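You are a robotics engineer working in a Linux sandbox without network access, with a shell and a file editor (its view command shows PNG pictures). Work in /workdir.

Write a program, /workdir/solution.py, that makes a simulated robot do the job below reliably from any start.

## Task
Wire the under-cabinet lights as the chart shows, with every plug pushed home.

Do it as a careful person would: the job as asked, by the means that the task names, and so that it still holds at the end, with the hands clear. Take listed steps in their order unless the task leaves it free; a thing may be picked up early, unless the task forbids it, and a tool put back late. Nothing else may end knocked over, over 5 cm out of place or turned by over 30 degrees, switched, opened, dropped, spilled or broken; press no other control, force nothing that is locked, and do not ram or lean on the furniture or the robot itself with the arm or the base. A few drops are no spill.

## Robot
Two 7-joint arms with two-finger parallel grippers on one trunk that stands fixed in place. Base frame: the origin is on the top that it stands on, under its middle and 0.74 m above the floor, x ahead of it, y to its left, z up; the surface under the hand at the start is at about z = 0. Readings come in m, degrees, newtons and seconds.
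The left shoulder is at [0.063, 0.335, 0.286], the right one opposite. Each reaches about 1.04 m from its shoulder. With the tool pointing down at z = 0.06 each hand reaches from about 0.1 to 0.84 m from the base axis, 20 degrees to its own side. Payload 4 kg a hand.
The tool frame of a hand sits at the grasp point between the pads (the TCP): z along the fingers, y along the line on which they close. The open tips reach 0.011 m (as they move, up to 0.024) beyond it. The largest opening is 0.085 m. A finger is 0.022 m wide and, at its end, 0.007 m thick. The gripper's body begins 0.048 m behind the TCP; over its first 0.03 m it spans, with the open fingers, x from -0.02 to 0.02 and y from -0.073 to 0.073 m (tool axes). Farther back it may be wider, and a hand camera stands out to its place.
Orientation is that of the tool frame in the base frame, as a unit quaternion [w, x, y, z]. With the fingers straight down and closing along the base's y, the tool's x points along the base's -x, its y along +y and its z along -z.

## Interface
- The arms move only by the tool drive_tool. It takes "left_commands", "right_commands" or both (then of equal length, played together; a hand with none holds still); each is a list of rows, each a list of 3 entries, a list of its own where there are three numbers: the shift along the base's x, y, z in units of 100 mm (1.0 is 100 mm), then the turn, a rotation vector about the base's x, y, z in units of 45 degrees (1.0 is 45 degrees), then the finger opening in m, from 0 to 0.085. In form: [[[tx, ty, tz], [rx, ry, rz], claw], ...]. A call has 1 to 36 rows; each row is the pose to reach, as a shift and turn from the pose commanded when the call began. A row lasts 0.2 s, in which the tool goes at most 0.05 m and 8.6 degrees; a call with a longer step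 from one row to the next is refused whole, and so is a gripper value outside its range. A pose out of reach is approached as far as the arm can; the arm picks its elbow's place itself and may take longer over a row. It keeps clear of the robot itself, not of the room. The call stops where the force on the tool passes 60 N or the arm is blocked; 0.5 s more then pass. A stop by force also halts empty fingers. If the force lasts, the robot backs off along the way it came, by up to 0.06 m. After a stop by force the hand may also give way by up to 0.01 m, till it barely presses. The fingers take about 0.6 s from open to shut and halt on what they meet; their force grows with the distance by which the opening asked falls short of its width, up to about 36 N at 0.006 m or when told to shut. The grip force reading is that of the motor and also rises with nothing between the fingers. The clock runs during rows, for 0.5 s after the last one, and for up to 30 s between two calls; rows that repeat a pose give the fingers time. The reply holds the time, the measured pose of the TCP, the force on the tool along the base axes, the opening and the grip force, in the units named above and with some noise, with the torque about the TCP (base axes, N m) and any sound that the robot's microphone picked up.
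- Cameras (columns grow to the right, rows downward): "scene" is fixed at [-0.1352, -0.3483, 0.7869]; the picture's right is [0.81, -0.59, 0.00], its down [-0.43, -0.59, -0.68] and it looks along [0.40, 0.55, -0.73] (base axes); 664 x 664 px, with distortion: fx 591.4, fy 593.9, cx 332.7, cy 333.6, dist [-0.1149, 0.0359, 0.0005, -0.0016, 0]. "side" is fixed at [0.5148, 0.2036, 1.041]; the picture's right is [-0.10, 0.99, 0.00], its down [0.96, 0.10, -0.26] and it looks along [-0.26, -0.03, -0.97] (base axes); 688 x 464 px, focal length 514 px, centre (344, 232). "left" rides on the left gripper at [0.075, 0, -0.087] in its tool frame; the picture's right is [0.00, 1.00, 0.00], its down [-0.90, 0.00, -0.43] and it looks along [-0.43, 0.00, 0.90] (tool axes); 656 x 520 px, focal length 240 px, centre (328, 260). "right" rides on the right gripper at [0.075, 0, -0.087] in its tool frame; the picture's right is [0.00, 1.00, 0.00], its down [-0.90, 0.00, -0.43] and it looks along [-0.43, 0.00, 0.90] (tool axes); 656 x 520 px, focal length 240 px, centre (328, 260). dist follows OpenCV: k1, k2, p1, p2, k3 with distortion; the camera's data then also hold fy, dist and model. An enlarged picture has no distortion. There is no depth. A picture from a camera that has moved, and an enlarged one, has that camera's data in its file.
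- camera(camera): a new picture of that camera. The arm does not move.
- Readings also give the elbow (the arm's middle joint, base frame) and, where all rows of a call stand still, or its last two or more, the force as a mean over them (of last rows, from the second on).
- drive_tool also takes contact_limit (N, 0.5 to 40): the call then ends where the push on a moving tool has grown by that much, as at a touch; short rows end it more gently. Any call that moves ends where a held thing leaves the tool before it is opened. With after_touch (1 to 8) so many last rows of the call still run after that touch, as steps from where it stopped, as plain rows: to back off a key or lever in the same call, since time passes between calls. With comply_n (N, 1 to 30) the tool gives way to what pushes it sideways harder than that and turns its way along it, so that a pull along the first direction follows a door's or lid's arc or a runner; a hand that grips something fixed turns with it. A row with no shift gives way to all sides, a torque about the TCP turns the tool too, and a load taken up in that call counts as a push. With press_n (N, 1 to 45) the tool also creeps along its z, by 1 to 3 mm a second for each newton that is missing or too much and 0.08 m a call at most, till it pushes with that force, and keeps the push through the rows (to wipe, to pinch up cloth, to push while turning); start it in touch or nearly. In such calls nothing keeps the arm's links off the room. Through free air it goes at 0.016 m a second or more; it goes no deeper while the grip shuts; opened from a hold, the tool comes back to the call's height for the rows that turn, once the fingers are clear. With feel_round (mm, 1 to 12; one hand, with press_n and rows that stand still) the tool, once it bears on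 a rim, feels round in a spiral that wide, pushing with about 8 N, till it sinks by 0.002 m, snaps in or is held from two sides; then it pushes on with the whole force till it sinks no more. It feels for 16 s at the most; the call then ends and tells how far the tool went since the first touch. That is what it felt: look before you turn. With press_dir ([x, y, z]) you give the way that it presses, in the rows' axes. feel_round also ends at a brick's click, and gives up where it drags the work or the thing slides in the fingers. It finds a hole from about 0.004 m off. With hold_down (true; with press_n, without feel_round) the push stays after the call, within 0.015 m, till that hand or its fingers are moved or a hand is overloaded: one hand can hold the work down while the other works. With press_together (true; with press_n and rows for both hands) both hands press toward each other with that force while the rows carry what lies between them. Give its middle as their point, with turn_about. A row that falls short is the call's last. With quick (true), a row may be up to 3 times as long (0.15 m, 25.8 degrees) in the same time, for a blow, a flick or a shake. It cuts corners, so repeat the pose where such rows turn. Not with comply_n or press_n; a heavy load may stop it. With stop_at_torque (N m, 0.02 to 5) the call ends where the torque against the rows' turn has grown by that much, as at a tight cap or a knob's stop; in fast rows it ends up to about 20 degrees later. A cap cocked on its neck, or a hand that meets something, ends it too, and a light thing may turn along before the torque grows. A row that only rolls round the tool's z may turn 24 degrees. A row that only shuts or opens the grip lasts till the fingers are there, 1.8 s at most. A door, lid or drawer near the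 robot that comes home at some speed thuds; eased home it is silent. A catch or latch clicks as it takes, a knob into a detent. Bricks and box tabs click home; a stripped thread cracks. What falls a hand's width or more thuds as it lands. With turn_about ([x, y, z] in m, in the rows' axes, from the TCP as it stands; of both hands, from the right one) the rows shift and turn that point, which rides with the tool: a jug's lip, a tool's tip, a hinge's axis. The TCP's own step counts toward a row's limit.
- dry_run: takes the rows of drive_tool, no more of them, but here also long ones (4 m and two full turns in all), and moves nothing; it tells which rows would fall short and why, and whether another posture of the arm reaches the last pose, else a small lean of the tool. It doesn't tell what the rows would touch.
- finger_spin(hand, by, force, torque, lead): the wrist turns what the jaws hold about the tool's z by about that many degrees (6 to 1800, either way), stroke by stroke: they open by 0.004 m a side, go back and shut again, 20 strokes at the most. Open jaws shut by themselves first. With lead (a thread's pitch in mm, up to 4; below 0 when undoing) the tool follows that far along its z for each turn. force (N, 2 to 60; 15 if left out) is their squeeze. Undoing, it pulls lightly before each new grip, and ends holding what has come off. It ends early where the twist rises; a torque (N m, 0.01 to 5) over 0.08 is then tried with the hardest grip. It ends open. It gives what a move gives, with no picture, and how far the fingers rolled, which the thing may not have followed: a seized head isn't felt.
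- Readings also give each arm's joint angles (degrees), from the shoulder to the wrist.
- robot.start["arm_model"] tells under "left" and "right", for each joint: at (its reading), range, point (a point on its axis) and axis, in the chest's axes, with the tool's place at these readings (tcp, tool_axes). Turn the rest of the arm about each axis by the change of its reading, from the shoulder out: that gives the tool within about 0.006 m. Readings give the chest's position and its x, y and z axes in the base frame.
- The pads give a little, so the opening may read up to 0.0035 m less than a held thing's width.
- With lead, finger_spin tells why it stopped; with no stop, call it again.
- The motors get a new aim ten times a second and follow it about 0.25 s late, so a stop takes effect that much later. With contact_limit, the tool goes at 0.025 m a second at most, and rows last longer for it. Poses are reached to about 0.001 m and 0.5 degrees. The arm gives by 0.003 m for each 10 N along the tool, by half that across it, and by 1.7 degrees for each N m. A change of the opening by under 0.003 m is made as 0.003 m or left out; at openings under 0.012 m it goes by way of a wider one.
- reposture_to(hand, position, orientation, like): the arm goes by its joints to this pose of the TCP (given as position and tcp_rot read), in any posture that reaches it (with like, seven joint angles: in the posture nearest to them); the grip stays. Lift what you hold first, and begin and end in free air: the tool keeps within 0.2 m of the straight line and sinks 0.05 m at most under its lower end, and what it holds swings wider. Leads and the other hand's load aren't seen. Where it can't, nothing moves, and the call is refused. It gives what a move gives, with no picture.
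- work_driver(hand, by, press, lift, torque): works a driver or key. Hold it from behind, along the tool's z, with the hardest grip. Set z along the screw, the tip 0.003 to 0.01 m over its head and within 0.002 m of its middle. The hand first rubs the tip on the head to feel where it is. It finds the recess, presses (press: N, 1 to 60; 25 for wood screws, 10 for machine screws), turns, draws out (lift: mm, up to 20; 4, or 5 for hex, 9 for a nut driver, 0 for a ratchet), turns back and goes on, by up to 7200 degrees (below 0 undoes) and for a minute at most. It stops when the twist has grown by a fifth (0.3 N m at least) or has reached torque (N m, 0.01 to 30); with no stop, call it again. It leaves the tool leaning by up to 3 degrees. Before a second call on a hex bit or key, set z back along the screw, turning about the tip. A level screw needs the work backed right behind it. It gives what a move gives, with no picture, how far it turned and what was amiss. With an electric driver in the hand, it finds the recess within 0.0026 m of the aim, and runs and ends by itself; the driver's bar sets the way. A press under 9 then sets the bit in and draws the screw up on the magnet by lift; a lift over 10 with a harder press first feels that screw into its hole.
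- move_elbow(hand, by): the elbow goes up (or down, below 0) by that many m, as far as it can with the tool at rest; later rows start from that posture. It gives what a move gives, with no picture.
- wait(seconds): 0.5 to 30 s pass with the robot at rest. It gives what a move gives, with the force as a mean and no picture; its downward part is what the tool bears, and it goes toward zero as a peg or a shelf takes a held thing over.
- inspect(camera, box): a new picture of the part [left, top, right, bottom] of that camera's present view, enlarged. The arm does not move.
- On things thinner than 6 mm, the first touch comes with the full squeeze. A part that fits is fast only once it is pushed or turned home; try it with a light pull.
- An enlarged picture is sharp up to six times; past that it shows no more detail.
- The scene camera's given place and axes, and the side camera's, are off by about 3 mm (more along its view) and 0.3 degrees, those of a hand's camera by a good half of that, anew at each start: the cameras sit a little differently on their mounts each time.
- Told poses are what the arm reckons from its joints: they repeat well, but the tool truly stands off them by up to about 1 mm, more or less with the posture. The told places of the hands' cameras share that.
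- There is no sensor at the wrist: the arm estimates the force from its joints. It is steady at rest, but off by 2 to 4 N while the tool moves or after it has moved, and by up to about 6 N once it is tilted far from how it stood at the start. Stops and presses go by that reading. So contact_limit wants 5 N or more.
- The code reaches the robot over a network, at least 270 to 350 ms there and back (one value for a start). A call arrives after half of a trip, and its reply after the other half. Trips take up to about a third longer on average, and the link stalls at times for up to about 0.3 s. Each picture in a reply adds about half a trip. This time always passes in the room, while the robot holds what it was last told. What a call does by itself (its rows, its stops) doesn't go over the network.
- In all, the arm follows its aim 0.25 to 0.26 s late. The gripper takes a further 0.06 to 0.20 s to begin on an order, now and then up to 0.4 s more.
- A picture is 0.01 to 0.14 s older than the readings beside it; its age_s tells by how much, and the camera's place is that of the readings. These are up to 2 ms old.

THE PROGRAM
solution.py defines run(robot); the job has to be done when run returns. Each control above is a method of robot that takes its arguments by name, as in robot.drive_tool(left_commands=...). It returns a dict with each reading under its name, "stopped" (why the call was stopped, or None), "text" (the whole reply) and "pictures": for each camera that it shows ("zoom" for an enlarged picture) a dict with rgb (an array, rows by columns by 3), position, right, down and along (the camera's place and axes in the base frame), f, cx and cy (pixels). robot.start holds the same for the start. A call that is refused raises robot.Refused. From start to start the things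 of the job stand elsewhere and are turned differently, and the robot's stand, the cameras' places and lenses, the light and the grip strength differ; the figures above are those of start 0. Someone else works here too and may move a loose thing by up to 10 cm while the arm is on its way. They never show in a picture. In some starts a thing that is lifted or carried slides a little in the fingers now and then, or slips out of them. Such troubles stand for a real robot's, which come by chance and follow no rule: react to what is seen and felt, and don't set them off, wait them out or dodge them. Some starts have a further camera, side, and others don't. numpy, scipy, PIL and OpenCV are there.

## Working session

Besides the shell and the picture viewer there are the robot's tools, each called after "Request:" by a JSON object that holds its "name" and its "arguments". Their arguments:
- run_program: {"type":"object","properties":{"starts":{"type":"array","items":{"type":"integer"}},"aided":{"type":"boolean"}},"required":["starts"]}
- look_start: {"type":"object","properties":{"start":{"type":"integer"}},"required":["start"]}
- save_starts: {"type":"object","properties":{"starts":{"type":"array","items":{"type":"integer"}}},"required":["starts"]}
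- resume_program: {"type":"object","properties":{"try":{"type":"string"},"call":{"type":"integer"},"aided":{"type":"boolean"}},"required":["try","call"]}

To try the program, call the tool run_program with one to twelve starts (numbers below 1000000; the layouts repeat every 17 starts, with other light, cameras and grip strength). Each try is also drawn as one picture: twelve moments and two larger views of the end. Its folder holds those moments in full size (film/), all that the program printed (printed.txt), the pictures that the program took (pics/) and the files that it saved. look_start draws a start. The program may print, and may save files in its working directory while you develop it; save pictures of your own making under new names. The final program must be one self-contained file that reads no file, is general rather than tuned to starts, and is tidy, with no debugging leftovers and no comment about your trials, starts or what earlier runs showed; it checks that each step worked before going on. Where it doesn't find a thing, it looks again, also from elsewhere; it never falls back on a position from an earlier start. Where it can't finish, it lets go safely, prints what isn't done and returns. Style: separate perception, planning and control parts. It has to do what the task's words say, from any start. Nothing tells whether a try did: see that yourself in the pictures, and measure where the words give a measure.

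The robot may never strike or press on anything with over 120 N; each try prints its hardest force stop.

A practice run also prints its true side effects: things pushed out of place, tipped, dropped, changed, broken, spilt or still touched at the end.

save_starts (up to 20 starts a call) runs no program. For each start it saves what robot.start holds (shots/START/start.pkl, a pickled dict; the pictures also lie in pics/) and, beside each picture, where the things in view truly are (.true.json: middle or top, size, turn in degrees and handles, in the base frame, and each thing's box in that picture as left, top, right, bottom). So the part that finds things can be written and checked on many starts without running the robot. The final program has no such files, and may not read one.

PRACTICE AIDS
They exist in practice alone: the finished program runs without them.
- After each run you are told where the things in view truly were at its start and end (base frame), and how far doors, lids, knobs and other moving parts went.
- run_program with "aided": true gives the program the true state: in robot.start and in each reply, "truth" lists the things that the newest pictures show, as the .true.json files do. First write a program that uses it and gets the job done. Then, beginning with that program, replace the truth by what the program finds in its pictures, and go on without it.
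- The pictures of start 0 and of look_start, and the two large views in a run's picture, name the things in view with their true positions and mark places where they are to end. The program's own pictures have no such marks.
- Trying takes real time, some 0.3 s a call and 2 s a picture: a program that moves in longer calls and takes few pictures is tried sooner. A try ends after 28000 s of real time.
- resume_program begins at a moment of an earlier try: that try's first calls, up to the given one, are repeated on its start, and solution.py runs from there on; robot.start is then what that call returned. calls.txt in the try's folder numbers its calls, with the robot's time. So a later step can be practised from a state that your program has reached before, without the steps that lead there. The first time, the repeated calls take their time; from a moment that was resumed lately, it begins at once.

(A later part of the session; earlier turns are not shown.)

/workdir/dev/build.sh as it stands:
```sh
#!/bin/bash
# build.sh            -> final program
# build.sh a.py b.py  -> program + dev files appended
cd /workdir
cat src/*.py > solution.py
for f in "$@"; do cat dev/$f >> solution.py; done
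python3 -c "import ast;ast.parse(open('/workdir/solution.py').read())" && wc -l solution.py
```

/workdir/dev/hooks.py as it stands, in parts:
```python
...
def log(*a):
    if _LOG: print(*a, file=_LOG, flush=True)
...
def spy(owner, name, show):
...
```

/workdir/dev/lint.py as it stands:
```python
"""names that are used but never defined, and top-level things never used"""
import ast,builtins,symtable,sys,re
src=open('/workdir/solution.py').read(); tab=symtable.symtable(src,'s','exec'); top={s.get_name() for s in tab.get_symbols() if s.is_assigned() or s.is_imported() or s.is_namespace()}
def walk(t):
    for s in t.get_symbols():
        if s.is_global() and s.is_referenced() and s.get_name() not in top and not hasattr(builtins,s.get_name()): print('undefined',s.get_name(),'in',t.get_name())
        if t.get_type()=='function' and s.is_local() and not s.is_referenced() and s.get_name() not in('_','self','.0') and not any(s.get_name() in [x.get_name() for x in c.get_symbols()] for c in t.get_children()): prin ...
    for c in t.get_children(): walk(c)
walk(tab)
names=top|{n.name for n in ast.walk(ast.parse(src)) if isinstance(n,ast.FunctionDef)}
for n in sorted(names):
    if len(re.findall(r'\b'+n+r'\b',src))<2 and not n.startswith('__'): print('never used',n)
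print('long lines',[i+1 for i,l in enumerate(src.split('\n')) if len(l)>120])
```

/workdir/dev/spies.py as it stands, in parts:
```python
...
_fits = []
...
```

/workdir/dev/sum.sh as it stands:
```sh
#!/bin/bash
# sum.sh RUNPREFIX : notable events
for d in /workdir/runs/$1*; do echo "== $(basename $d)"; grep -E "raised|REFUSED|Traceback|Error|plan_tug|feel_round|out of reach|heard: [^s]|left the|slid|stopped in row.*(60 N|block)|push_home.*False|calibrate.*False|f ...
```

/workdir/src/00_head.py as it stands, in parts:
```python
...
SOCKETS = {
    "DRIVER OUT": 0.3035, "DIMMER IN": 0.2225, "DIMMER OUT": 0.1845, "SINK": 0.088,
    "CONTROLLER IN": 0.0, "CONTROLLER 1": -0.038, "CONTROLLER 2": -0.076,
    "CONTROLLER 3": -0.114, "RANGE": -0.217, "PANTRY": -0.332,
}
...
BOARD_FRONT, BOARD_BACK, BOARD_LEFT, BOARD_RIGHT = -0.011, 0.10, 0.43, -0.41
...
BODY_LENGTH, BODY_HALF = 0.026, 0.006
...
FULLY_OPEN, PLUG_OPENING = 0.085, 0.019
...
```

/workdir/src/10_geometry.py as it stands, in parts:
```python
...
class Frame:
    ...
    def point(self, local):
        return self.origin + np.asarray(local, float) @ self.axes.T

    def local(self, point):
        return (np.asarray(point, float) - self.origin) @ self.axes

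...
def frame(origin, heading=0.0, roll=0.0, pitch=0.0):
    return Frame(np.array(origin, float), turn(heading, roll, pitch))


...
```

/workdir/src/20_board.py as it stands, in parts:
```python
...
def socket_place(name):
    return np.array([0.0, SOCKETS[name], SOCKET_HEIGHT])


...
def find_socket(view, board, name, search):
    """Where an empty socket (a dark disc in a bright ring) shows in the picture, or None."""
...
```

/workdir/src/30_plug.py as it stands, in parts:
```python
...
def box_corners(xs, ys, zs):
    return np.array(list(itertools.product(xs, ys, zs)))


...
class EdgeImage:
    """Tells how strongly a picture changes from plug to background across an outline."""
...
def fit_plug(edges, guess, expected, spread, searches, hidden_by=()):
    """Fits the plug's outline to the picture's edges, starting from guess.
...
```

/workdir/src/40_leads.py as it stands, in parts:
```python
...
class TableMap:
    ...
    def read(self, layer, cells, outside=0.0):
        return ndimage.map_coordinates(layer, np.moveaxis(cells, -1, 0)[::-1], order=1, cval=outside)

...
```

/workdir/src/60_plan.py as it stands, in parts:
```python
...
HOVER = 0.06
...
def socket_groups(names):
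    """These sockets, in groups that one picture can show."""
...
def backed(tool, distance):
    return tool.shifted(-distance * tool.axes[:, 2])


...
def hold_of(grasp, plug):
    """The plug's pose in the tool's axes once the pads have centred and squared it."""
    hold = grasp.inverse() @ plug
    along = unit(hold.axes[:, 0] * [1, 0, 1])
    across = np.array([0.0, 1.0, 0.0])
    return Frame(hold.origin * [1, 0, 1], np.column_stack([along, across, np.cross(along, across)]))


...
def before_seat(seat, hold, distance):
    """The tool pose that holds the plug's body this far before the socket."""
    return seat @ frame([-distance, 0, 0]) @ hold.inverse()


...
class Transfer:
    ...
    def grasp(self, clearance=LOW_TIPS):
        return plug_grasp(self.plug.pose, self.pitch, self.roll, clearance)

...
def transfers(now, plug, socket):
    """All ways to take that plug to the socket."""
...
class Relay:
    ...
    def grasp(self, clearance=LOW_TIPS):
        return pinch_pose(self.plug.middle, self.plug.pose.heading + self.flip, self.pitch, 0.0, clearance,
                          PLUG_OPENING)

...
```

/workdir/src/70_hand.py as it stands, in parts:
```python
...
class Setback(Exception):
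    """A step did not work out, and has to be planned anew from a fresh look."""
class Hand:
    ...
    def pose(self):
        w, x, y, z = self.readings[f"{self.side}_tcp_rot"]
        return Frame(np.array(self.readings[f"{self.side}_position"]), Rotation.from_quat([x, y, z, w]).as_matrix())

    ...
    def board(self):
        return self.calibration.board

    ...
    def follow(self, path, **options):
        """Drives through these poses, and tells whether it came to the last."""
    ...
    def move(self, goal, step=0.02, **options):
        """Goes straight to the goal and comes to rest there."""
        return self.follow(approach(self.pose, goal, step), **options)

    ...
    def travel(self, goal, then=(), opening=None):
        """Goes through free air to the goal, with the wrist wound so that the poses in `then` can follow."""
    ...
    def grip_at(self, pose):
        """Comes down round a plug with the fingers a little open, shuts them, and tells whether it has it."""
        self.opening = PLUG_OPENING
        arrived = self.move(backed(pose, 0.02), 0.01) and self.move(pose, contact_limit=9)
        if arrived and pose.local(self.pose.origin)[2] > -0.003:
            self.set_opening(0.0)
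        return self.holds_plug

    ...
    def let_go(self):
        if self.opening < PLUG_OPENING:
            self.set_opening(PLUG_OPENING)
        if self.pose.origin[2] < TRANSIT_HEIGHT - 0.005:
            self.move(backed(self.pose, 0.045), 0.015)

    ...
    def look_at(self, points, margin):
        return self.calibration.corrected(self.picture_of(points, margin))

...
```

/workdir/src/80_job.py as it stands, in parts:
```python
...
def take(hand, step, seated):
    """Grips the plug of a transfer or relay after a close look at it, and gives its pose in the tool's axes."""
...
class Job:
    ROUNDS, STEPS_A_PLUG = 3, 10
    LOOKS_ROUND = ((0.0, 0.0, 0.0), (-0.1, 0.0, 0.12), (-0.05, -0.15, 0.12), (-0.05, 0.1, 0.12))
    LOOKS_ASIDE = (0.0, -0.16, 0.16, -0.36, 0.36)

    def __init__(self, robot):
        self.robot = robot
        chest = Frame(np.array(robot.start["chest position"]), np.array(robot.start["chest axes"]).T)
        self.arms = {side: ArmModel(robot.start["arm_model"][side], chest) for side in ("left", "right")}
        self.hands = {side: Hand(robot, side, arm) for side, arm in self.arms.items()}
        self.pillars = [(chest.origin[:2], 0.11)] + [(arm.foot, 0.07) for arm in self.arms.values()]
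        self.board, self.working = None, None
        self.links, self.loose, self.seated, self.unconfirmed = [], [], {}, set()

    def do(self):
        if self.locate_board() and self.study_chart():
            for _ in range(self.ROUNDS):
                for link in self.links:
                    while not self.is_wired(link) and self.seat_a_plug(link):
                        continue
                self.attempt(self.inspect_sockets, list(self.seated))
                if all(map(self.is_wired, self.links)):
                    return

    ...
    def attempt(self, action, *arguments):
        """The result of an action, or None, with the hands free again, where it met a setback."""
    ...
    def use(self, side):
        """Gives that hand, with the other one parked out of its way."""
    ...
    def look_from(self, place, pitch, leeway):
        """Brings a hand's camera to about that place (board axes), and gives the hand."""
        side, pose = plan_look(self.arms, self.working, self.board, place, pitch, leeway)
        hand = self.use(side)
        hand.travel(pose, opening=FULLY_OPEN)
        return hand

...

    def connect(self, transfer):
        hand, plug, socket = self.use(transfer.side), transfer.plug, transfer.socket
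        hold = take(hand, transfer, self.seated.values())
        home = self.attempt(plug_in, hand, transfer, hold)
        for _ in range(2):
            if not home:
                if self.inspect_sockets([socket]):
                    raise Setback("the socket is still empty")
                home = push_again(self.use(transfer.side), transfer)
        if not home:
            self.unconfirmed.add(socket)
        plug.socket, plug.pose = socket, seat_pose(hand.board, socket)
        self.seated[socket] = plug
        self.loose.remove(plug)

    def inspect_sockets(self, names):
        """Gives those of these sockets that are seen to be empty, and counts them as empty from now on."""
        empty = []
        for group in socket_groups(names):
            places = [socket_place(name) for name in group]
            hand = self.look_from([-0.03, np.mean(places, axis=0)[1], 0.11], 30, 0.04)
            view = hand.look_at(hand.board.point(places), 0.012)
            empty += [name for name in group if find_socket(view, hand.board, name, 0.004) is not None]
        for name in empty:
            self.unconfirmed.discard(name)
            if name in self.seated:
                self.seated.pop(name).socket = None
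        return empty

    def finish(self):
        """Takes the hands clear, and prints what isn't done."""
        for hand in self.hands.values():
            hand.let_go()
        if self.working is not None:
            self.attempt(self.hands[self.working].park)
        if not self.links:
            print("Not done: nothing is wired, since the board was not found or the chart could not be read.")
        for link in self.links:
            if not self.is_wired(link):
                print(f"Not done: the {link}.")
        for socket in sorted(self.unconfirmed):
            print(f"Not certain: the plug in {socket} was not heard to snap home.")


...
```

View /workdir/dev/m0.png

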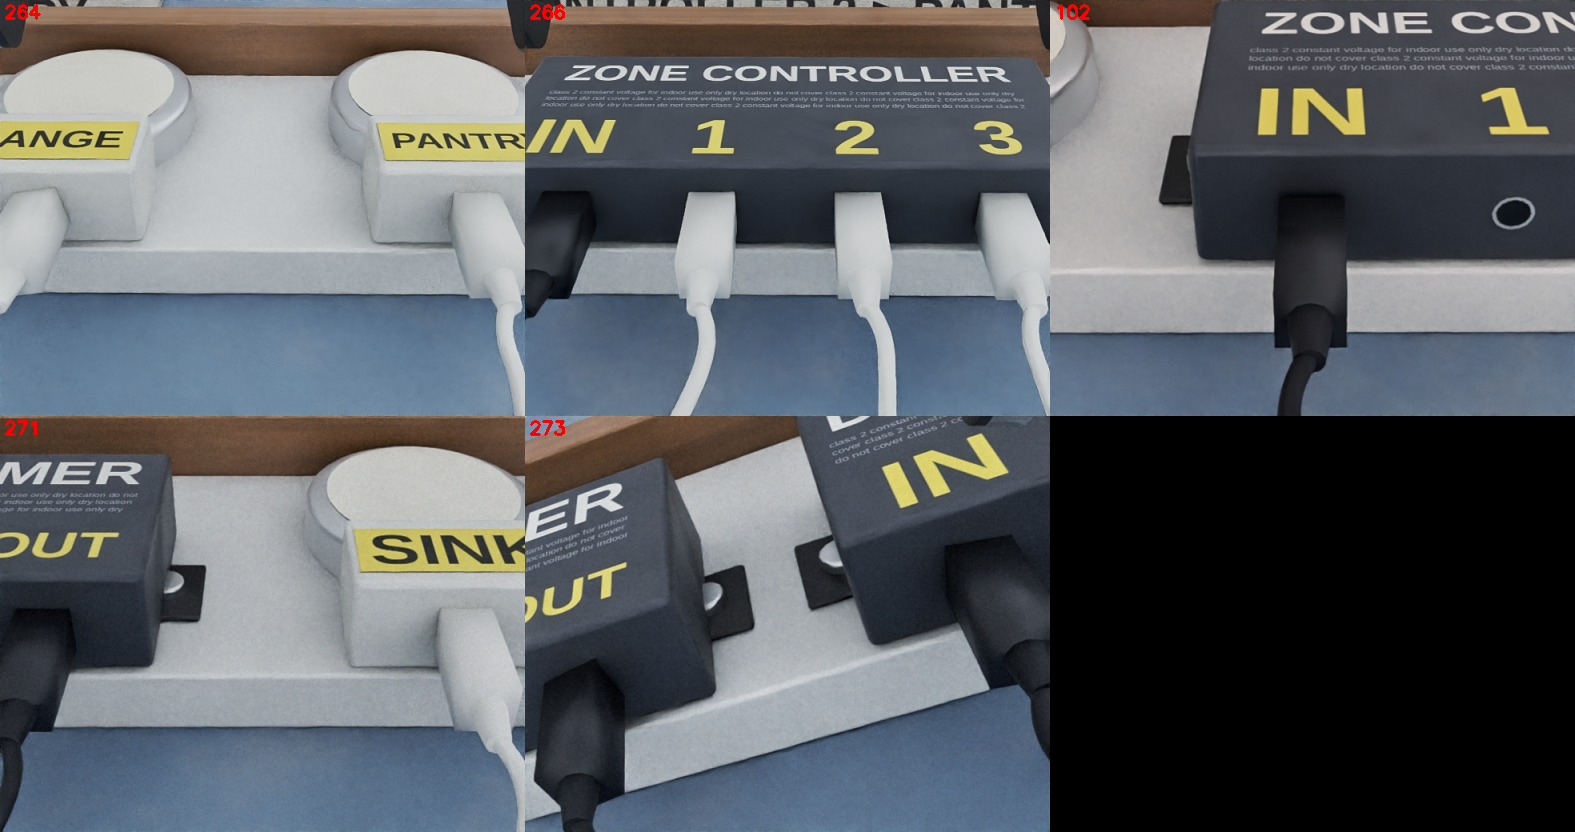

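```bash
cd /workdir; python3 - <<'E'
def sub(path, old, new):
    s=open(path).read(); assert s.count(old)==1,(path,old,s.count(old)); open(path,'w').write(s.replace(old,new))
s=open('src/30_plug.py').read().rstrip('\n')
s+='''


def seated_gap(view, colour, seat):
    """How far the plug in a socket stands out from its seat, or None where no plug shows clearly."""
    edges = EdgeImage(view, colour, seat.origin)
    over_board = [seat.point(box_corners((BOARD_FRONT, 0.02), (-0.02, 0.02), (-0.008, 0.008)))]
    spread, searches = np.array([0.004, 0.0015, 0.0005, 0.3, 0.03, 0.03]), (0.003, 0.002, 0.001, 0.0005)
    guesses = [seat @ frame([-gap, 0.0, 0.0]) for gap in (0.0, 0.003, 0.006)]
    fit = max((fit_plug(edges, guess, guess, spread, searches, over_board) for guess in guesses),
              key=lambda fit: fit.match)
    return -seat.local(fit.pose.origin)[0] if fit.match > 0.7 else None


'''
open('src/30_plug.py','w').write(s)
J='src/80_job.py'
s=open(J).read()
a=s.index('    def connect(self'); b=s.index('    def finish(self')
s=s[:a]+'''    def connect(self, transfer):
        hand, plug, socket = self.use(transfer.side), transfer.plug, transfer.socket
        hold = take(hand, transfer, self.seated.values())
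        if not self.attempt(plug_in, hand, transfer, hold):
            if self.is_empty(socket):
                raise Setback("the socket is still empty")
            self.attempt(self.push_again, transfer)
        plug.socket, plug.pose = socket, transfer.seat(hand.board)
        self.seated[socket], self.transfers[socket] = plug, transfer
        self.loose.remove(plug)

    def push_again(self, transfer):
        push_again(self.use(transfer.side), transfer)

    def is_empty(self, socket):
        hand = self.look_from([-0.03, SOCKETS[socket], 0.11], 30, 0.04)
        view = hand.look_at([hand.board.point(socket_place(socket))], 0.012)
        return find_socket(view, hand.board, socket, 0.004) is not None

    def measure_gaps(self, sockets):
        """How far the plugs stand out of these neighbouring sockets, as seen from above."""
        hand = self.look_from([0.02, np.mean([SOCKETS[socket] for socket in sockets]), 0.11], 0, 0.04)
        seats = {socket: self.transfers[socket].seat(hand.board) for socket in sockets}
        view = hand.look_at([seat.point([-BODY_LENGTH, 0.0, 0.0]) for seat in seats.values()], 0.022)
        return {socket: seated_gap(view, self.seated[socket].colour, seat) for socket, seat in seats.items()}

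    def check_plugs(self):
        """Looks whether every plug is still home, and sees to those that stand out or have come off."""
        self.standing_out = []
        for group in socket_groups(self.seated):
            for socket, gap in (self.attempt(self.measure_gaps, group) or dict.fromkeys(group)).items():
                if gap is not None and gap < self.HOME_GAP:
                    continue
                if self.attempt(self.is_empty, socket):
                    self.seated.pop(socket).socket = None
                elif gap is not None:
                    self.standing_out.append(socket)
                    self.attempt(self.push_again, self.transfers[socket])

'''+s[b:]
open(J,'w').write(s)
sub(J,'''                self.attempt(self.inspect_sockets, list(self.seated))
                if all(map(self.is_wired, self.links)):
''','''                self.check_plugs()
                if all(map(self.is_wired, self.links)) and not self.standing_out:
''')
sub(J,'''        self.links, self.loose, self.seated, self.unconfirmed = [], [], {}, set()
''','''        self.links, self.loose, self.standing_out = [], [], []
        self.seated, self.transfers = {}, {}
''')
sub(J,'''        for socket in sorted(self.unconfirmed):
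            print(f"Not certain: the plug in {socket} was not heard to snap home.")
''','''        for socket in self.standing_out:
            print(f"Not done for certain: the plug in {socket} still stood out at the last look.")
''')
sub(J,'''    ROUNDS, STEPS_A_PLUG = 3, 10
''','''    ROUNDS, STEPS_A_PLUG = 3, 10
    HOME_GAP = 0.0025
''')
s=open('dev/spies.py').read()
s='\n'.join(l for l in s.split('\n') if 'inspect_sockets' not in l)
s+='''spy(Job, 'is_empty', lambda out, j, name: f'NOTE {name} {out}')
def _gap(out, view, colour, seat):
    m = max(f.match for f in _fits[-3:]); del _fits[:]
    return f'{colour} {seat.origin} {None if out is None else round(out * 1000, 1)} match {m:.2f}' + (' NOTE' if out is None or abs(out) > 0.0015 else '')
spy(None, 'seated_gap', _gap)
'''
open('dev/spies.py','w').write(s)
open('dev/sabotage.py','w').write('''
_check = Job.check_plugs; _done = []
def _sabotage(job):
    if not _done:
        _done.append(1)
        for socket, out in (("DIMMER IN", 0.0055), ("RANGE", 0.0055), ("CONTROLLER 2", 0.03)):
            if socket not in job.seated: continue
            t = job.transfers[socket]; hand = job.use(t.side)
            seat, hold = t.seat(hand.board), hold_of(t.grasp(), t.plug.pose); grip = before_seat(seat, hold, 0.0)
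            hand.travel(backed(grip, HOVER), [grip], PLUG_OPENING); log('SABOTAGE', socket, hand.grip_at(grip))
            for k in range(1, 16):
                hand.follow([before_seat(seat, hold, 0.0015 * k)] * 2)
                if seat.local((hand.pose @ hold).origin)[0] < -0.0045 and np.dot(hand.force, seat.axes[:, 0]) < 4: break
            hand.move(before_seat(seat, hold, out), 0.003); hand.let_go()
    return _check(job)
Job.check_plugs = _sabotage
''')
E
dev/build.sh hooks.py spies.py sabotage.py; python3 dev/lint.py 2>&1 | grep -v "unused local" | head -20
```

```text
2108 solution.py
never used _os
long lines [420, 753, 2008, 2012, 2024, 2025, 2026, 2027, 2051, 2055, 2062, 2064, 2065, 2066, 2067, 2077, 2081, 2091]
```

Request:
{"name": "run_program", "arguments": {"starts": [2042,2046,3019], "aided": true}}

```text
start 2042: the program ran to its end; ended at 805 s after 381 calls; force stops 0; side effects: none; picture: runs/015_start2042/film.png
truly, at the start (base frame, m): black link lead middle [0.218, 0.321, 0.002]; black plug middle [0.328, 0.343, 0.006], turned -93.0 degrees; black plug middle [0.324, 0.287, 0.006], turned -93.0 degrees; black link lead middle [0.183, 0.02, 0.002]; black plug middle [0.272, 0.087, 0.006], turned -67.0 degrees; black plug middle [0.293, 0.036, 0.006], turned -67.0 degrees; white link lead middle [0.218, -0.156, 0.006]; white plug middle [0.321, -0.094, 0.006], turned -75.0 degrees; white plug middle [0.336, -0.148, 0.006], turned -75.0 degrees; white link lead middle [0.163, -0.151, 0.002]; white plug middle [0.273, -0.171, 0.006], turned -115.0 degrees; white plug middle [0.249, -0.222, 0.006], turned -115.0 degrees; white link lead middle [0.233, -0.333, 0.002]; white plug middle [0.338, -0.296,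 0.006], turned -85.0 degrees; white plug middle [0.343, -0.352, 0.006], turned -85.0 degrees; wiring chart middle [0.625, 0.0, 0.133], turned -92.0 degrees
truly, at the end (base frame, m): black link lead middle [0.266, 0.235, 0.013]; black plug middle [0.374, 0.27, 0.031], turned -90.0 degrees; black plug middle [0.374, 0.189, 0.031], turned -90.0 degrees; black link lead middle [0.267, 0.06, 0.012]; black plug middle [0.374, 0.151, 0.031], turned -90.0 degrees; black plug middle [0.374, -0.033, 0.031], turned -90.0 degrees; white link lead middle [0.265, -0.055, 0.014]; white plug middle [0.374, 0.055, 0.031], turned -90.0 degrees; white plug middle [0.374, -0.147, 0.031], turned -90.0 degrees; white link lead middle [0.268, -0.168, 0.012]; white plug middle [0.374, -0.071, 0.031], turned -90.0 degrees; white plug middle [0.374, -0.25, 0.031], turned -90.0 degrees; white link lead middle [0.274, -0.237, 0.015]; white plug middle [0.373, -0.109, 0.032], turned -90.0 degrees; white plug middle [0.374, -0.365, 0.031], turned -91.0 degrees

start 2046: the program ran to its end; ended at 1459 s after 689 calls; force stops 0; side effects: none; picture: runs/015_start2046/film.png
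truly, at the start (base frame, m): black link lead middle [0.214, 0.219, 0.002]; black plug middle [0.324, 0.238, 0.006], turned -95.0 degrees; black plug middle [0.319, 0.182, 0.006], turned -95.0 degrees; black link lead middle [0.272, 0.109, 0.002]; black plug middle [0.386, 0.141, 0.006], turned -108.0 degrees; black plug middle [0.368, 0.087, 0.006], turned -108.0 degrees; white link lead middle [0.263, -0.214, 0.003]; white plug middle [0.332, -0.125, 0.006], turned -56.0 degrees; white plug middle [0.365, -0.171, 0.006], turned -53.0 degrees; white link lead middle [0.274, -0.226, 0.002]; white plug middle [0.388, -0.256, 0.006], turned -120.0 degrees; white plug middle [0.345, -0.302, 0.006], turned -115.0 degrees; white link lead middle [0.257, -0.446, 0.002]; white plug middle [0.357, -0.396, 0.006], turned -78.0 degrees; white plug middle [0.368, -0.451, 0.006], turned -78.0 degrees; wiring chart middle [0.666, -0.1, 0.133], turned -92.0 degrees
truly, at the end (base frame, m): black link lead middle [0.316, 0.184, 0.013]; black plug middle [0.424, 0.22, 0.031], turned -90.0 degrees; black plug middle [0.424, 0.139, 0.031], turned -90.0 degrees; black link lead middle [0.319, -0.013, 0.012]; black plug middle [0.424, 0.101, 0.031], turned -89.0 degrees; black plug middle [0.423, -0.083, 0.031], turned -90.0 degrees; white link lead middle [0.318, -0.092, 0.011]; white plug middle [0.424, 0.005, 0.031], turned -90.0 degrees; white plug middle [0.424, -0.197, 0.031], turned -91.0 degrees; white link lead middle [0.293, -0.184, 0.014]; white plug middle [0.424, -0.121, 0.031], turned -89.0 degrees; white plug middle [0.204, -0.341, 0.009], turned 78.0 degrees; white link lead middle [0.321, -0.291, 0.012]; white plug middle [0.423, -0.16, 0.031], turned -88.0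 degrees; white plug middle [0.423, -0.415, 0.031], turned -93.0 degrees
Not done: the white lead from CONTROLLER 1 to RANGE.

start 3019: the program ran to its end; ended at 1150 s after 508 calls; force stops 0; side effects: none; picture: runs/015_start3019/film.png
truly, at the start (base frame, m): black link lead middle [0.35, -0.152, 0.002]; black plug middle [0.283, -0.063, 0.006], turned 23.0 degrees; black plug middle [0.334, -0.041, 0.006], turned 23.0 degrees; black link lead middle [0.533, -0.125, 0.003]; black plug middle [0.443, -0.057, 0.006], turned 44.0 degrees; black plug middle [0.488, -0.023, 0.006], turned 34.0 degrees; white link lead middle [0.533, -0.114, 0.004]; white plug middle [0.552, -0.004, 0.006], turned -28.0 degrees; white plug middle [0.604, -0.027, 0.006], turned -25.0 degrees; white link lead middle [0.656, -0.189, 0.002]; white plug middle [0.635, -0.079, 0.006], turned -3.0 degrees; white plug middle [0.691, -0.083, 0.006], turned -3.0 degrees; white link lead middle [0.836, -0.198, 0.002]; white plug middle [0.864, -0.09, 0.006], turned -30.0 degrees; white plug middle [0.913, -0.117, 0.006], turned -30.0 degrees; wiring chart middle [0.572, 0.329, 0.133], turned -1.0 degrees
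truly, at the end (base frame, m): black link lead middle [0.322, -0.034, 0.013]; black plug middle [0.28, 0.074, 0.031], turned 0.0 degrees; black plug middle [0.361, 0.074, 0.031], turned 0.0 degrees; black link lead middle [0.485, -0.032, 0.012]; black plug middle [0.399, 0.073, 0.031], turned 1.0 degrees; black plug middle [0.583, 0.074, 0.031], turned -1.0 degrees; white link lead middle [0.606, -0.036, 0.011]; white plug middle [0.495, 0.073, 0.031], turned 1.0 degrees; white plug middle [0.697, 0.073, 0.031], turned -1.0 degrees; white link lead middle [0.66, -0.025, 0.015]; white plug middle [0.621, 0.074, 0.031], turned 0.0 degrees; white plug middle [0.659, 0.074, 0.031], turned 0.0 degrees; white link lead middle [0.81, -0.02, 0.012]; white plug middle [0.8, 0.073, 0.031], turned -1.0 degrees; white plug middle [0.916, 0.07, 0.031], turned 1.0 degrees; wiring chart middle [0.572, 0.329, 0.133], turned -1.0 degrees
Not done for certain: the plug in PANTRY still stood out at the last look.
```

```bash
cd /workdir; dev/sum.sh 015_start2042 190; grep -E "seated_gap|SABOTAGE" runs/015_start2042/log.txt | cut -c1-120
```

```text
== 015_start2042
is_touched [0.0s] NOTE w[ 0.274 -0.155]h-18
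is_touched [0.0s] NOTE w[ 0.282 -0.155]h16
plan_tug [0.3s] w[ 0.282 -0.155]h16 left at [ 0.2427 -0.165   0.0018] h-10 pitch 0 open 0.016 shift [-0.0676  0.0181  0.    ] cost 0.9
is_touched [0.0s] NOTE w[ 0.229 -0.136]h35
plan_tug [0.3s] w[ 0.229 -0.136]h35 left at [ 0.1955 -0.16    0.0018] h21 pitch 0 open 0.016 shift [-0.0433  0.025   0.    ] cost 0.8
   #241 t517.9 r 2  [0.3563 0.1907 0.0529] [ 0.2  0.1 -0.3] F [-0.6, -0.2, -0.9] w 0.012 j7 100.8 ['heard: pop']
   #256 t547.3 l 2  [ 0.3473 -0.2513  0.0508] [-0.8 -0.1 -1.3] F [0.7, 0.1, 0.3] w 0.012 j7 109.2 ['heard: pop']
   #267 t564.9 l 2  [ 0.3548 -0.1107  0.0525] [-0.2 -0.1 -0.8] F [-1.4, -0.6, 0.2] w 0.012 j7 111.0 ['heard: pop']
seated_gap [0.0s] white [ 0.3818 -0.2504  0.032 ] None match 0.26 NOTE
is_empty [0.1s] NOTE RANGE True
seated_gap [0.0s] white [ 0.382  -0.1094  0.032 ] None match 0.00 NOTE
is_empty [0.1s] NOTE CONTROLLER 2 True
seated_gap [0.0s] black [0.3824 0.1891 0.032 ] 7.7 match 0.95 NOTE
is_empty [0.1s] NOTE DIMMER IN True
plan_relay [0.1s] NOTE none
plan_tug [0.3s] b[0.362 0.188]h-7 right at [0.3231 0.1843 0.0018] h211 pitch 0 open 0.016 shift [-0.0676  0.0181  0.    ] cost 0.8
straighten [0.0s] NOTE True [34.2, -5.9, -7.5, 113.4, -0.8, 72.9, 138.6]
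plan_relay [0.0s] NOTE none
plan_tug [0.3s] w[ 0.361 -0.245]h-24 right at [ 0.3242 -0.2292  0.0018] h180 pitch 20 open 0.016 shift [-0.07  0.    0.  ] cost 1.3
snaps: 14 24 24 14 24 24 24 24 24 24 14 24 24  min certainty: 24 24 26 
SABOTAGE DIMMER IN True
SABOTAGE RANGE True
SABOTAGE CONTROLLER 2 True
seated_gap [0.0s] white [ 0.3817 -0.3654  0.032 ] -0.2 match 0.97
seated_gap [0.0s] white [ 0.3818 -0.2504  0.032 ] None match 0.26 NOTE
seated_gap [0.0s] white [ 0.382  -0.1474  0.032 ] -0.2 match 0.99
seated_gap [0.0s] white [ 0.382  -0.1094  0.032 ] None match 0.00 NOTE
seated_gap [0.0s] white [ 0.3821 -0.0714  0.032 ] -0.3 match 0.98
seated_gap [0.0s] black [ 0.3821 -0.0334  0.032 ] -0.2 match 0.97
seated_gap [0.0s] white [0.3822 0.0546 0.032 ] -0.2 match 0.97
seated_gap [0.0s] black [0.3823 0.1511 0.032 ] -0.1 match 0.98
seated_gap [0.0s] black [0.3824 0.1891 0.032 ] 7.7 match 0.95 NOTE
seated_gap [0.0s] black [0.3825 0.2701 0.032 ] -0.0 match 0.98
seated_gap [0.0s] white [ 0.3817 -0.3654  0.032 ] -0.5 match 0.98
seated_gap [0.0s] white [ 0.3819 -0.2504  0.032 ] -0.4 match 0.97
seated_gap [0.0s] white [ 0.382  -0.1474  0.032 ] -0.6 match 0.96
seated_gap [0.0s] white [ 0.382  -0.1094  0.032 ] -0.4 match 0.98
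seated_gap [0.0s] white [ 0.3821 -0.0714  0.032 ] -0.5 match 0.97
seated_gap [0.0s] black [ 0.3821 -0.0334  0.032 ] -0.6 match 0.97
seated_gap [0.0s] white [0.3822 0.0546 0.032 ] 0.0 match 0.94
seated_gap [0.0s] black [0.3823 0.1511 0.032 ] 0.1 match 0.97
seated_gap [0.0s] black [0.3824 0.1891 0.032 ] 0.1 match 0.98
seated_gap [0.0s] black [0.3825 0.2701 0.032 ] 0.0 match 0.98
```

```bash
cd /workdir; grep -nE "^survey|^plan_t|^plan_relay|raised|SABOT|is_empty|push_home|straighten|NOTE" runs/015_start3019/log.txt | cut -c1-250
```

```text
30:survey [4.3s] y=0.26 b[ 0.447 -0.061]h135>3 c110 | b[ 0.337 -0.046]h113>2 c112 | b[ 0.285 -0.068]h113>1 c112 | b[ 0.491 -0.027]h124>0 c110 | w[ 0.636 -0.084]h87>7 c26 | w[ 0.604 -0.031]h62>6 c27 | w[ 0.552 -0.008]h64>5 c27 | w[ 0.694 -0.088]h82>4 
35:plan_transfer [0.2s] left b[ 0.337 -0.046]h113 -> DIMMER IN pitch 0 roll 0 seat 0 cost 1.0 sure 112
55:push_home [0.0s] True
59:survey [4.1s] y=0.26 b[ 0.448 -0.061]h135>1 c141 | b[ 0.492 -0.027]h124>0 c141 | b[ 0.285 -0.067]h119>DIMMER IN c148 | w[ 0.552 -0.009]h62>4 c39 | w[ 0.605 -0.031]h66>3 c39 | w[ 0.694 -0.087]h84>6 c35 | w[ 0.638 -0.084]h81>5 c35
62:plan_transfer [0.1s] left b[ 0.285 -0.067]h119 -> DRIVER OUT pitch 0 roll 0 seat 0 cost 0.0 sure 148
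82:push_home [0.0s] True
86:survey [4.1s] y=0.09 b[ 0.447 -0.061]h134>1 c142 | b[ 0.491 -0.027]h124>0 c142 | w[ 0.604 -0.031]h64>3 c133 | w[ 0.552 -0.009]h62>2 c133 | w[ 0.637 -0.084]h87>5 c131 | w[ 0.693 -0.088]h86>4 c131 | w[ 0.866 -0.095]h59>7 c118 | w[ 0.916 -0.123]h57>6
91:plan_transfer [0.2s] left b[ 0.447 -0.061]h134 -> DIMMER OUT pitch 0 roll 0 seat 0 cost 0.0 sure 142
111:push_home [0.0s] True
115:survey [3.8s] y=0.09 b[ 0.48  -0.009]h128>DIMMER OUT c114 | w[ 0.637 -0.084]h86>3 c148 | w[ 0.554 -0.008]h45>4 c148 | w[ 0.693 -0.088]h85>1 c148 | w[ 0.598 -0.034]h42>2 c148 | w[ 0.867 -0.094]h59>6 c150 | w[ 0.918 -0.122]h51>5 c150
118:plan_transfer [0.1s] left b[ 0.48  -0.009]h128 -> CONTROLLER IN pitch 0 roll 0 seat 0 cost 0.0 sure 114
137:push_home [0.0s] True
141:survey [2.4s] y=-0.01 w[ 0.554 -0.008]h44>1 c148 | w[ 0.598 -0.034]h42>0 c148 | w[ 0.636 -0.085]h86>4 c149 | w[ 0.865 -0.094]h58>5 c149 | w[ 0.693 -0.088]h86>2 c149 | w[ 0.916 -0.123]h51>3 c149
146:plan_transfer [0.2s] left w[ 0.554 -0.008]h44 -> SINK pitch 0 roll 0 seat 0 cost 0.0 sure 148
166:push_home [0.0s] True
170:survey [2.4s] y=-0.01 w[ 0.636 -0.084]h86>4 c148 | w[ 0.598 -0.034]h44>SINK c151 | w[ 0.914 -0.121]h61>3 c148 | w[ 0.865 -0.094]h60>2 c148 | w[ 0.693 -0.087]h84>0 c148
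173:plan_transfer [0.1s] left w[ 0.598 -0.034]h44 -> CONTROLLER 3 pitch 0 roll 0 seat -10 cost 0.2 sure 151
193:push_home [0.0s] True
197:survey [1.8s] y=-0.13 w[ 0.864 -0.094]h59>1 c148 | w[ 0.913 -0.122]h61>0 c148 | w[ 0.692 -0.088]h85>3 c115 | w[ 0.638 -0.069]h94>2 c115
201:plan_transfer [0.1s] right w[ 0.692 -0.088]h85 -> RANGE pitch 8 roll 0 seat -28 cost 2.6 sure 115
222:push_home [0.0s] True
226:survey [1.7s] y=-0.13 w[ 0.911 -0.122]h59>1 c148 | w[ 0.863 -0.094]h59>0 c148 | w[ 0.637 -0.061]h95>RANGE c150
228:plan_transfer [0.0s] none
229:plan_tug [0.3s] w[ 0.637 -0.061]h95 right at [ 0.6402 -0.1023  0.0018] h83 pitch 0 open 0.016 shift [-0.   -0.07  0.  ] cost 0.9
243:survey [1.8s] y=-0.13 w[ 0.863 -0.095]h59>2 c148 | w[ 0.633 -0.067]h139>RANGE c118 | w[ 0.912 -0.122]h60>0 c148
246:plan_transfer [0.1s] right w[ 0.633 -0.067]h139 -> CONTROLLER 1 pitch 8 roll 0 seat 0 cost 0.3 sure 118
266:push_home [0.0s] True
270:survey [1.5s] y=-0.20 w[ 0.912 -0.122]h59>1 c147 | w[ 0.863 -0.094]h59>0 c147
275:plan_transfer [0.0s] right w[ 0.863 -0.094]h59 -> CONTROLLER 2 pitch 22 roll -8 seat 0 cost 7.1 sure 147
295:push_home [0.0s] True
299:survey [1.5s] y=-0.20 w[ 0.901 -0.114]h-0>CONTROLLER 2 c117
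302:plan_transfer [0.0s] none
303:plan_relay [0.0s] NOTE w[ 0.901 -0.114]h-0 right flip 180 pitch -30 to [ 0.6733 -0.1381  0.    ] h90
317:survey [1.6s] y=-0.20 w[ 0.717 -0.094]h29>CONTROLLER 2 c117
319:is_touched [0.0s] NOTE w[ 0.717 -0.094]h29
320:plan_transfer [0.0s] none
321:plan_tug [0.3s] w[ 0.717 -0.094]h29 right at [ 0.6807 -0.1145  0.0018] h235 pitch 0 open 0.016 shift [-0.035  -0.0606  0.    ] cost 1.8
337:survey [1.5s] y=-0.20 w[ 0.681 -0.145]h28>CONTROLLER 2 c118
340:plan_transfer [0.0s] right w[ 0.681 -0.145]h28 -> PANTRY pitch 22 roll 0 seat -39 cost 6.3 sure 118
365:push_home [0.1s] False
368:is_empty [0.0s] NOTE PANTRY False
383:push_home [0.1s] False
390:SABOTAGE DIMMER IN True
404:SABOTAGE RANGE True
417:SABOTAGE CONTROLLER 2 True
430:seated_gap [0.0s] white [0.9157 0.0816 0.032 ] 2.9 match 0.94 NOTE
431:seated_gap [0.0s] white [0.8007 0.0816 0.032 ] 7.5 match 0.93 NOTE
436:is_empty [0.1s] NOTE PANTRY False
451:push_home [0.1s] False
454:is_empty [0.0s] NOTE RANGE True
460:seated_gap [0.0s] white [0.6597 0.0815 0.032 ] None match 0.00 NOTE
465:is_empty [0.1s] NOTE CONTROLLER 2 True
472:seated_gap [0.0s] black [0.3612 0.0815 0.032 ] 6.3 match 1.00 NOTE
476:is_empty [0.1s] NOTE DIMMER IN False
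485:push_home [0.0s] True
489:survey [1.9s] y=-0.13 w[0.653 0.044]h133>PANTRY c117 | w[0.807 0.066]h79>CONTROLLER 1 c118
492:plan_transfer [0.0s] none
493:plan_relay [0.0s] NOTE none
494:plan_tug [0.4s] w[0.807 0.066]h79 left at [0.809  0.0151 0.0018] h152 pitch -20 open 0.028 shift [-0.1697 -0.1697  0.    ] cost 6.4
508:survey [2.3s] y=-0.13 w[ 0.607 -0.076]h153>CONTROLLER 1 c9 | w[ 0.621 -0.104]h95>PANTRY c9
510:plan_transfer [0.0s] none
511:plan_tug [0.4s] w[ 0.607 -0.076]h153 left at [ 0.6505 -0.1021  0.0018] h130 pitch -20 open 0.016 shift [-0.1299 -0.075   0.    ] cost 3.2
525:survey [2.0s] y=-0.13 w[ 0.561 -0.093]h169>CONTROLLER 1 c2 | w[ 0.58  -0.076]h118>PANTRY c2
527:plan_transfer [0.0s] none
528:plan_tug [0.4s] w[ 0.561 -0.093]h169 left at [ 0.6234 -0.1112  0.0018] h172 pitch -20 open 0.016 shift [-0.1449 -0.0388  0.    ] cost 11.5
542:survey [2.3s] y=-0.13 w[ 0.547 -0.108]h-177>CONTROLLER 1 c1 | w[ 0.57  -0.075]h114>PANTRY c1
544:plan_transfer [0.0s] none
545:plan_tug [0.3s] w[ 0.547 -0.108]h-177 left at [ 0.6001 -0.1079  0.0018] h171 pitch 0 open 0.016 shift [-0.1449 -0.0388  0.    ] cost 3.7
559:survey [2.3s] y=-0.13 w[ 0.554 -0.096]h172>CONTROLLER 1 c1 | w[ 0.635 -0.107]h10>None c75 | w[ 0.572 -0.076]h117>PANTRY c1
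561:plan_transfer [0.0s] none
562:plan_tug [0.4s] w[ 0.554 -0.096]h172 right at [ 0.6641 -0.1207  0.0018] h80 pitch 0 open 0.016 shift [-0.2318  0.0621  0.    ] cost 13.2
571:pull raised Setback('the fingers did not get the cord')
577:survey [2.0s] y=-0.13 w[ 0.551 -0.092]h172>CONTROLLER 1 c6 | w[ 0.576 -0.073]h118>PANTRY c6
580:plan_transfer [0.1s] right w[ 0.551 -0.092]h172 -> RANGE pitch 8 roll 0 seat -28 cost 1.6 sure 6
601:push_home [0.0s] True
605:survey [1.7s] y=-0.20 w[ 0.681 -0.009]h111>PANTRY c106
608:plan_transfer [0.1s] right w[ 0.681 -0.009]h111 -> CONTROLLER 2 pitch 8 roll 0 seat 0 cost 0.5 sure 106
618:fit_held_plug [0.0s] match 0.95 0.93 moved [1.3634 0.1479 2.1751] [ 0.1 -0.   3.2] err [0.8085 0.5089 0.1163] dh -0.1 NOTE slid
628:push_home [0.0s] True
633:seated_gap [0.0s] white [0.9157 0.0816 0.032 ] 3.4 match 0.95 NOTE
639:is_empty [0.1s] NOTE PANTRY False
654:push_home [0.1s] False
673:seated_gap [0.0s] white [0.9157 0.0816 0.032 ] 3.8 match 0.98 NOTE
679:is_empty [0.1s] NOTE PANTRY False
694:push_home [0.1s] False
```

```bash
cd /workdir; sed -n 340,383p runs/015_start3019/log.txt | sed 's/the force on the tool changed[^]]*/TOUCH/; s/stopped in row \([0-9]*\) ([a-z]* hand): /r\1 /g; s/, .press_dir.: \[[^]]*\]//' | cut -c1-330
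```

```text
plan_transfer [0.0s] right w[ 0.681 -0.145]h28 -> PANTRY pitch 22 roll 0 seat -39 cost 6.3 sure 118
   #229 t507.6 r 16  [ 0.6513 -0.1601  0.0835] [27.9  0.1 21.4] F [-2.1, -1.0, -0.6] w 0.0848 j7 -124.9 
   #230 pic56 inspect {'camera': 'right', 'box': [255, 198, 400, 313]}
finger_room [0.0s] w[ 0.683 -0.144]h27 0.002 err [ 1.5281 -0.3641  0.0788] dh 0.5
   #231 t510.1 r 6  [ 0.6662 -0.1525  0.0477] [27.2  0.2 21.1] F [-3.9, -2.4, 0.8] w 0.0195 j7 -124.7 
   #232 t512.0 r 3 {'contact_limit': 9} [ 0.6731 -0.1485  0.0274] [27.6 -0.1 20.7] F [-2.5, -1.8, -0.8] w 0.0195 j7 -124.2 
   #233 t513.6 r 3  [ 0.673  -0.1485  0.0276] [27.6 -0.1 20.7] F [-2.4, -1.8, -0.5] w 0.012 j7 -124.2 
   #234 t528.4 r 17 {'contact_limit': 12} [ 0.9024 -0.0428  0.0491] [ 89.8 -39.2  22.2] F [-2.2, -1.1, -1.8] w 0.012 j7 -67.7 
   #235 pic57 inspect {'camera': 'right', 'box': [239, 250, 419, 393]}
sight_sockets [0.0s] ['PANTRY'] of ['PANTRY'] miss [0.6286 0.0105]
fit_held_plug [0.2s] match 0.81 0.42 moved [-0.2367  1.0635 -0.0084] [-0.3 -0.1  0.6] err [1.5383 0.7944 0.5736] dh 0.2
   #236 t531.1 r 6  [0.9014 0.0444 0.0486] [ 90.9 -38.9  20.8] F [-2.5, -1.5, -1.2] w 0.012 j7 -85.2 
   #237 t532.3 r 2  [0.9024 0.0456 0.0495] [ 90.2 -38.6  21.1] F [-1.7, -0.6, -1.5] w 0.012 j7 -86.9 
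   #238 t533.8 r 1 {'contact_limit': 7} [0.9017 0.0516 0.0484] [ 90.2 -38.4  20.9] F [-2.2, -1.3, -0.8] w 0.012 j7 -88.7 ["r1 TOUCH]
   #239 t536.6 r 10 {'press_n': 14} [0.9018 0.0538 0.049 ] [ 90.7 -37.9  20.1] F [-11.3, -13.8, 1.3] w 0.012 j7 -91.1 
enter [0.0s] True at [-4.455   0.6787 -0.2398]
   #240 t540.0 r 13 {'press_n': 24} [0.9035 0.0567 0.0464] [ 90.5 -37.8  19. ] F [-18.8, -22.7, 4.7] w 0.012 j7 -94.6 
   #241 t543.4 r 13 {'press_n': 24} [0.9037 0.057  0.0459] [ 90.3 -38.   19.1] F [-15.0, -24.2, 1.5] w 0.012 j7 -94.6 
   #242 t546.8 r 13 {'press_n': 32} [0.9055 0.0606 0.0435] [ 90.5 -37.9  18.3] F [-20.3, -30.3, 3.4] w 0.012 j7 -97.9 
   #243 t550.2 r 13 {'press_n': 32} [0.9069 0.0644 0.042 ] [ 90.3 -37.4  18.4] F [-21.2, -32.2, 5.9] w 0.012 j7 -100.9 
   #244 t553.6 r 13 {'press_n': 40} [0.907  0.0646 0.0421] [ 90.4 -37.   17.8] F [-23.3, -37.4, 6.8] w 0.012 j7 -103.5 
   #245 t556.9 r 13 {'press_n': 45} [0.9071 0.0648 0.0419] [ 90.4 -36.8  17.5] F [-21.1, -41.1, 8.6] w 0.012 j7 -105.7 ['right hand out of reach, approached as far as the arm can: row 12 (row 12: joint 4 at its end (1 is at the shoulder); short by 0.0 m and 0.0 degrees)']
   #246 t560.8 r 13 {'press_n': 45} [0.9071 0.0646 0.0415] [ 90.  -37.1  17.6] F [0.6, -0.9, -2.6] w 0.012 j7 -104.0 ['r13 the arm was blocked (hand on something outside); the commanded pose is now the measured one']
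   #247 t562.5 r 3  [0.9073 0.0635 0.0426] [ 90.  -37.2  17.7] F [-2.0, -3.4, 0.7] w 0.0187 j7 -103.7 
   #248 t564.3 r 5  [0.8812 0.0513 0.0756] [ 90.2 -37.1  17.6] F [-0.4, -2.8, -1.3] w 0.0187 j7 -93.8 
push_home [0.1s] False
   #249 t566.3 r 6  [0.8313 0.0477 0.1105] [ 88.7 -22.   30.2] F [-0.7, -1.8, 1.9] w 0.0853 j7 -87.9 
   #250 pic58 inspect {'camera': 'right', 'box': [205, 165, 336, 269]}
is_empty [0.0s] NOTE PANTRY False
   #251 t568.8 r 6  [0.8667 0.0294 0.0915] [ 90.3 -38.9  21.8] F [-0.9, -4.4, 0.3] w 0.0187 j7 -77.5 
   #252 t570.6 r 5  [0.8891 0.0447 0.064 ] [ 90.3 -38.7  21.9] F [-1.6, -2.8, -0.4] w 0.0187 j7 -82.3 
   #253 t572.4 r 3 {'contact_limit': 9} [0.9012 0.052  0.0488] [ 89.4 -39.1  22.5] F [-0.2, -2.1, -0.3] w 0.0187 j7 -85.6 
   #254 t574.2 r 3  [0.9011 0.052  0.0491] [ 89.3 -39.2  22.5] F [-0.8, -1.6, -0.3] w 0.012 j7 -85.7 
   #255 t577.6 r 13 {'press_n': 24} [0.9025 0.0533 0.0481] [ 90.3 -38.7  20.4] F [-18.6, -25.3, 6.1] w 0.0125 j7 -89.9 
   #256 t581.0 r 13 {'press_n': 24} [0.9028 0.0538 0.0473] [ 90.1 -38.5  20.4] F [-17.9, -24.0, 3.8] w 0.0125 j7 -90.8 
   #257 t584.4 r 13 {'press_n': 32} [0.904  0.0582 0.0452] [ 90.  -38.5  20.1] F [-19.0, -31.6, 4.7] w 0.012 j7 -92.9 
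   #258 t587.8 r 13 {'press_n': 32} [0.9045 0.0599 0.0444] [ 90.  -38.2  20. ] F [-18.3, -32.2, 3.8] w 0.012 j7 -94.3 
   #259 t591.2 r 13 {'press_n': 40} [0.9058 0.0643 0.0429] [ 90.1 -37.9  19.4] F [-27.6, -39.7, 7.5] w 0.012 j7 -97.4 
   #260 t594.5 r 13 {'press_n': 45} [0.906  0.0643 0.0428] [ 90.1 -37.9  19.3] F [-27.4, -43.9, 7.4] w 0.012 j7 -97.7 
   #261 t598.0 r 13 {'press_n': 45} [0.9062 0.0644 0.0427] [ 90.  -37.7  19.1] F [-26.9, -44.2, 9.1] w 0.012 j7 -98.6 
   #262 t599.9 r 6 {'press_n': 3} [0.906  0.0636 0.0422] [ 89.7 -39.2  21.1] F [11.6, -2.4, 0.4] w 0.012 j7 -91.8 
   #263 t602.0 r 3  [0.9061 0.0634 0.0426] [ 89.7 -39.3  20.8] F [-1.2, -2.3, -0.2] w 0.0187 j7 -92.3 
   #264 t603.8 r 5  [0.875  0.0565 0.0819] [ 89.8 -39.4  22.2] F [-1.0, -1.3, -1.2] w 0.0187 j7 -82.7 
push_home [0.1s] False
```

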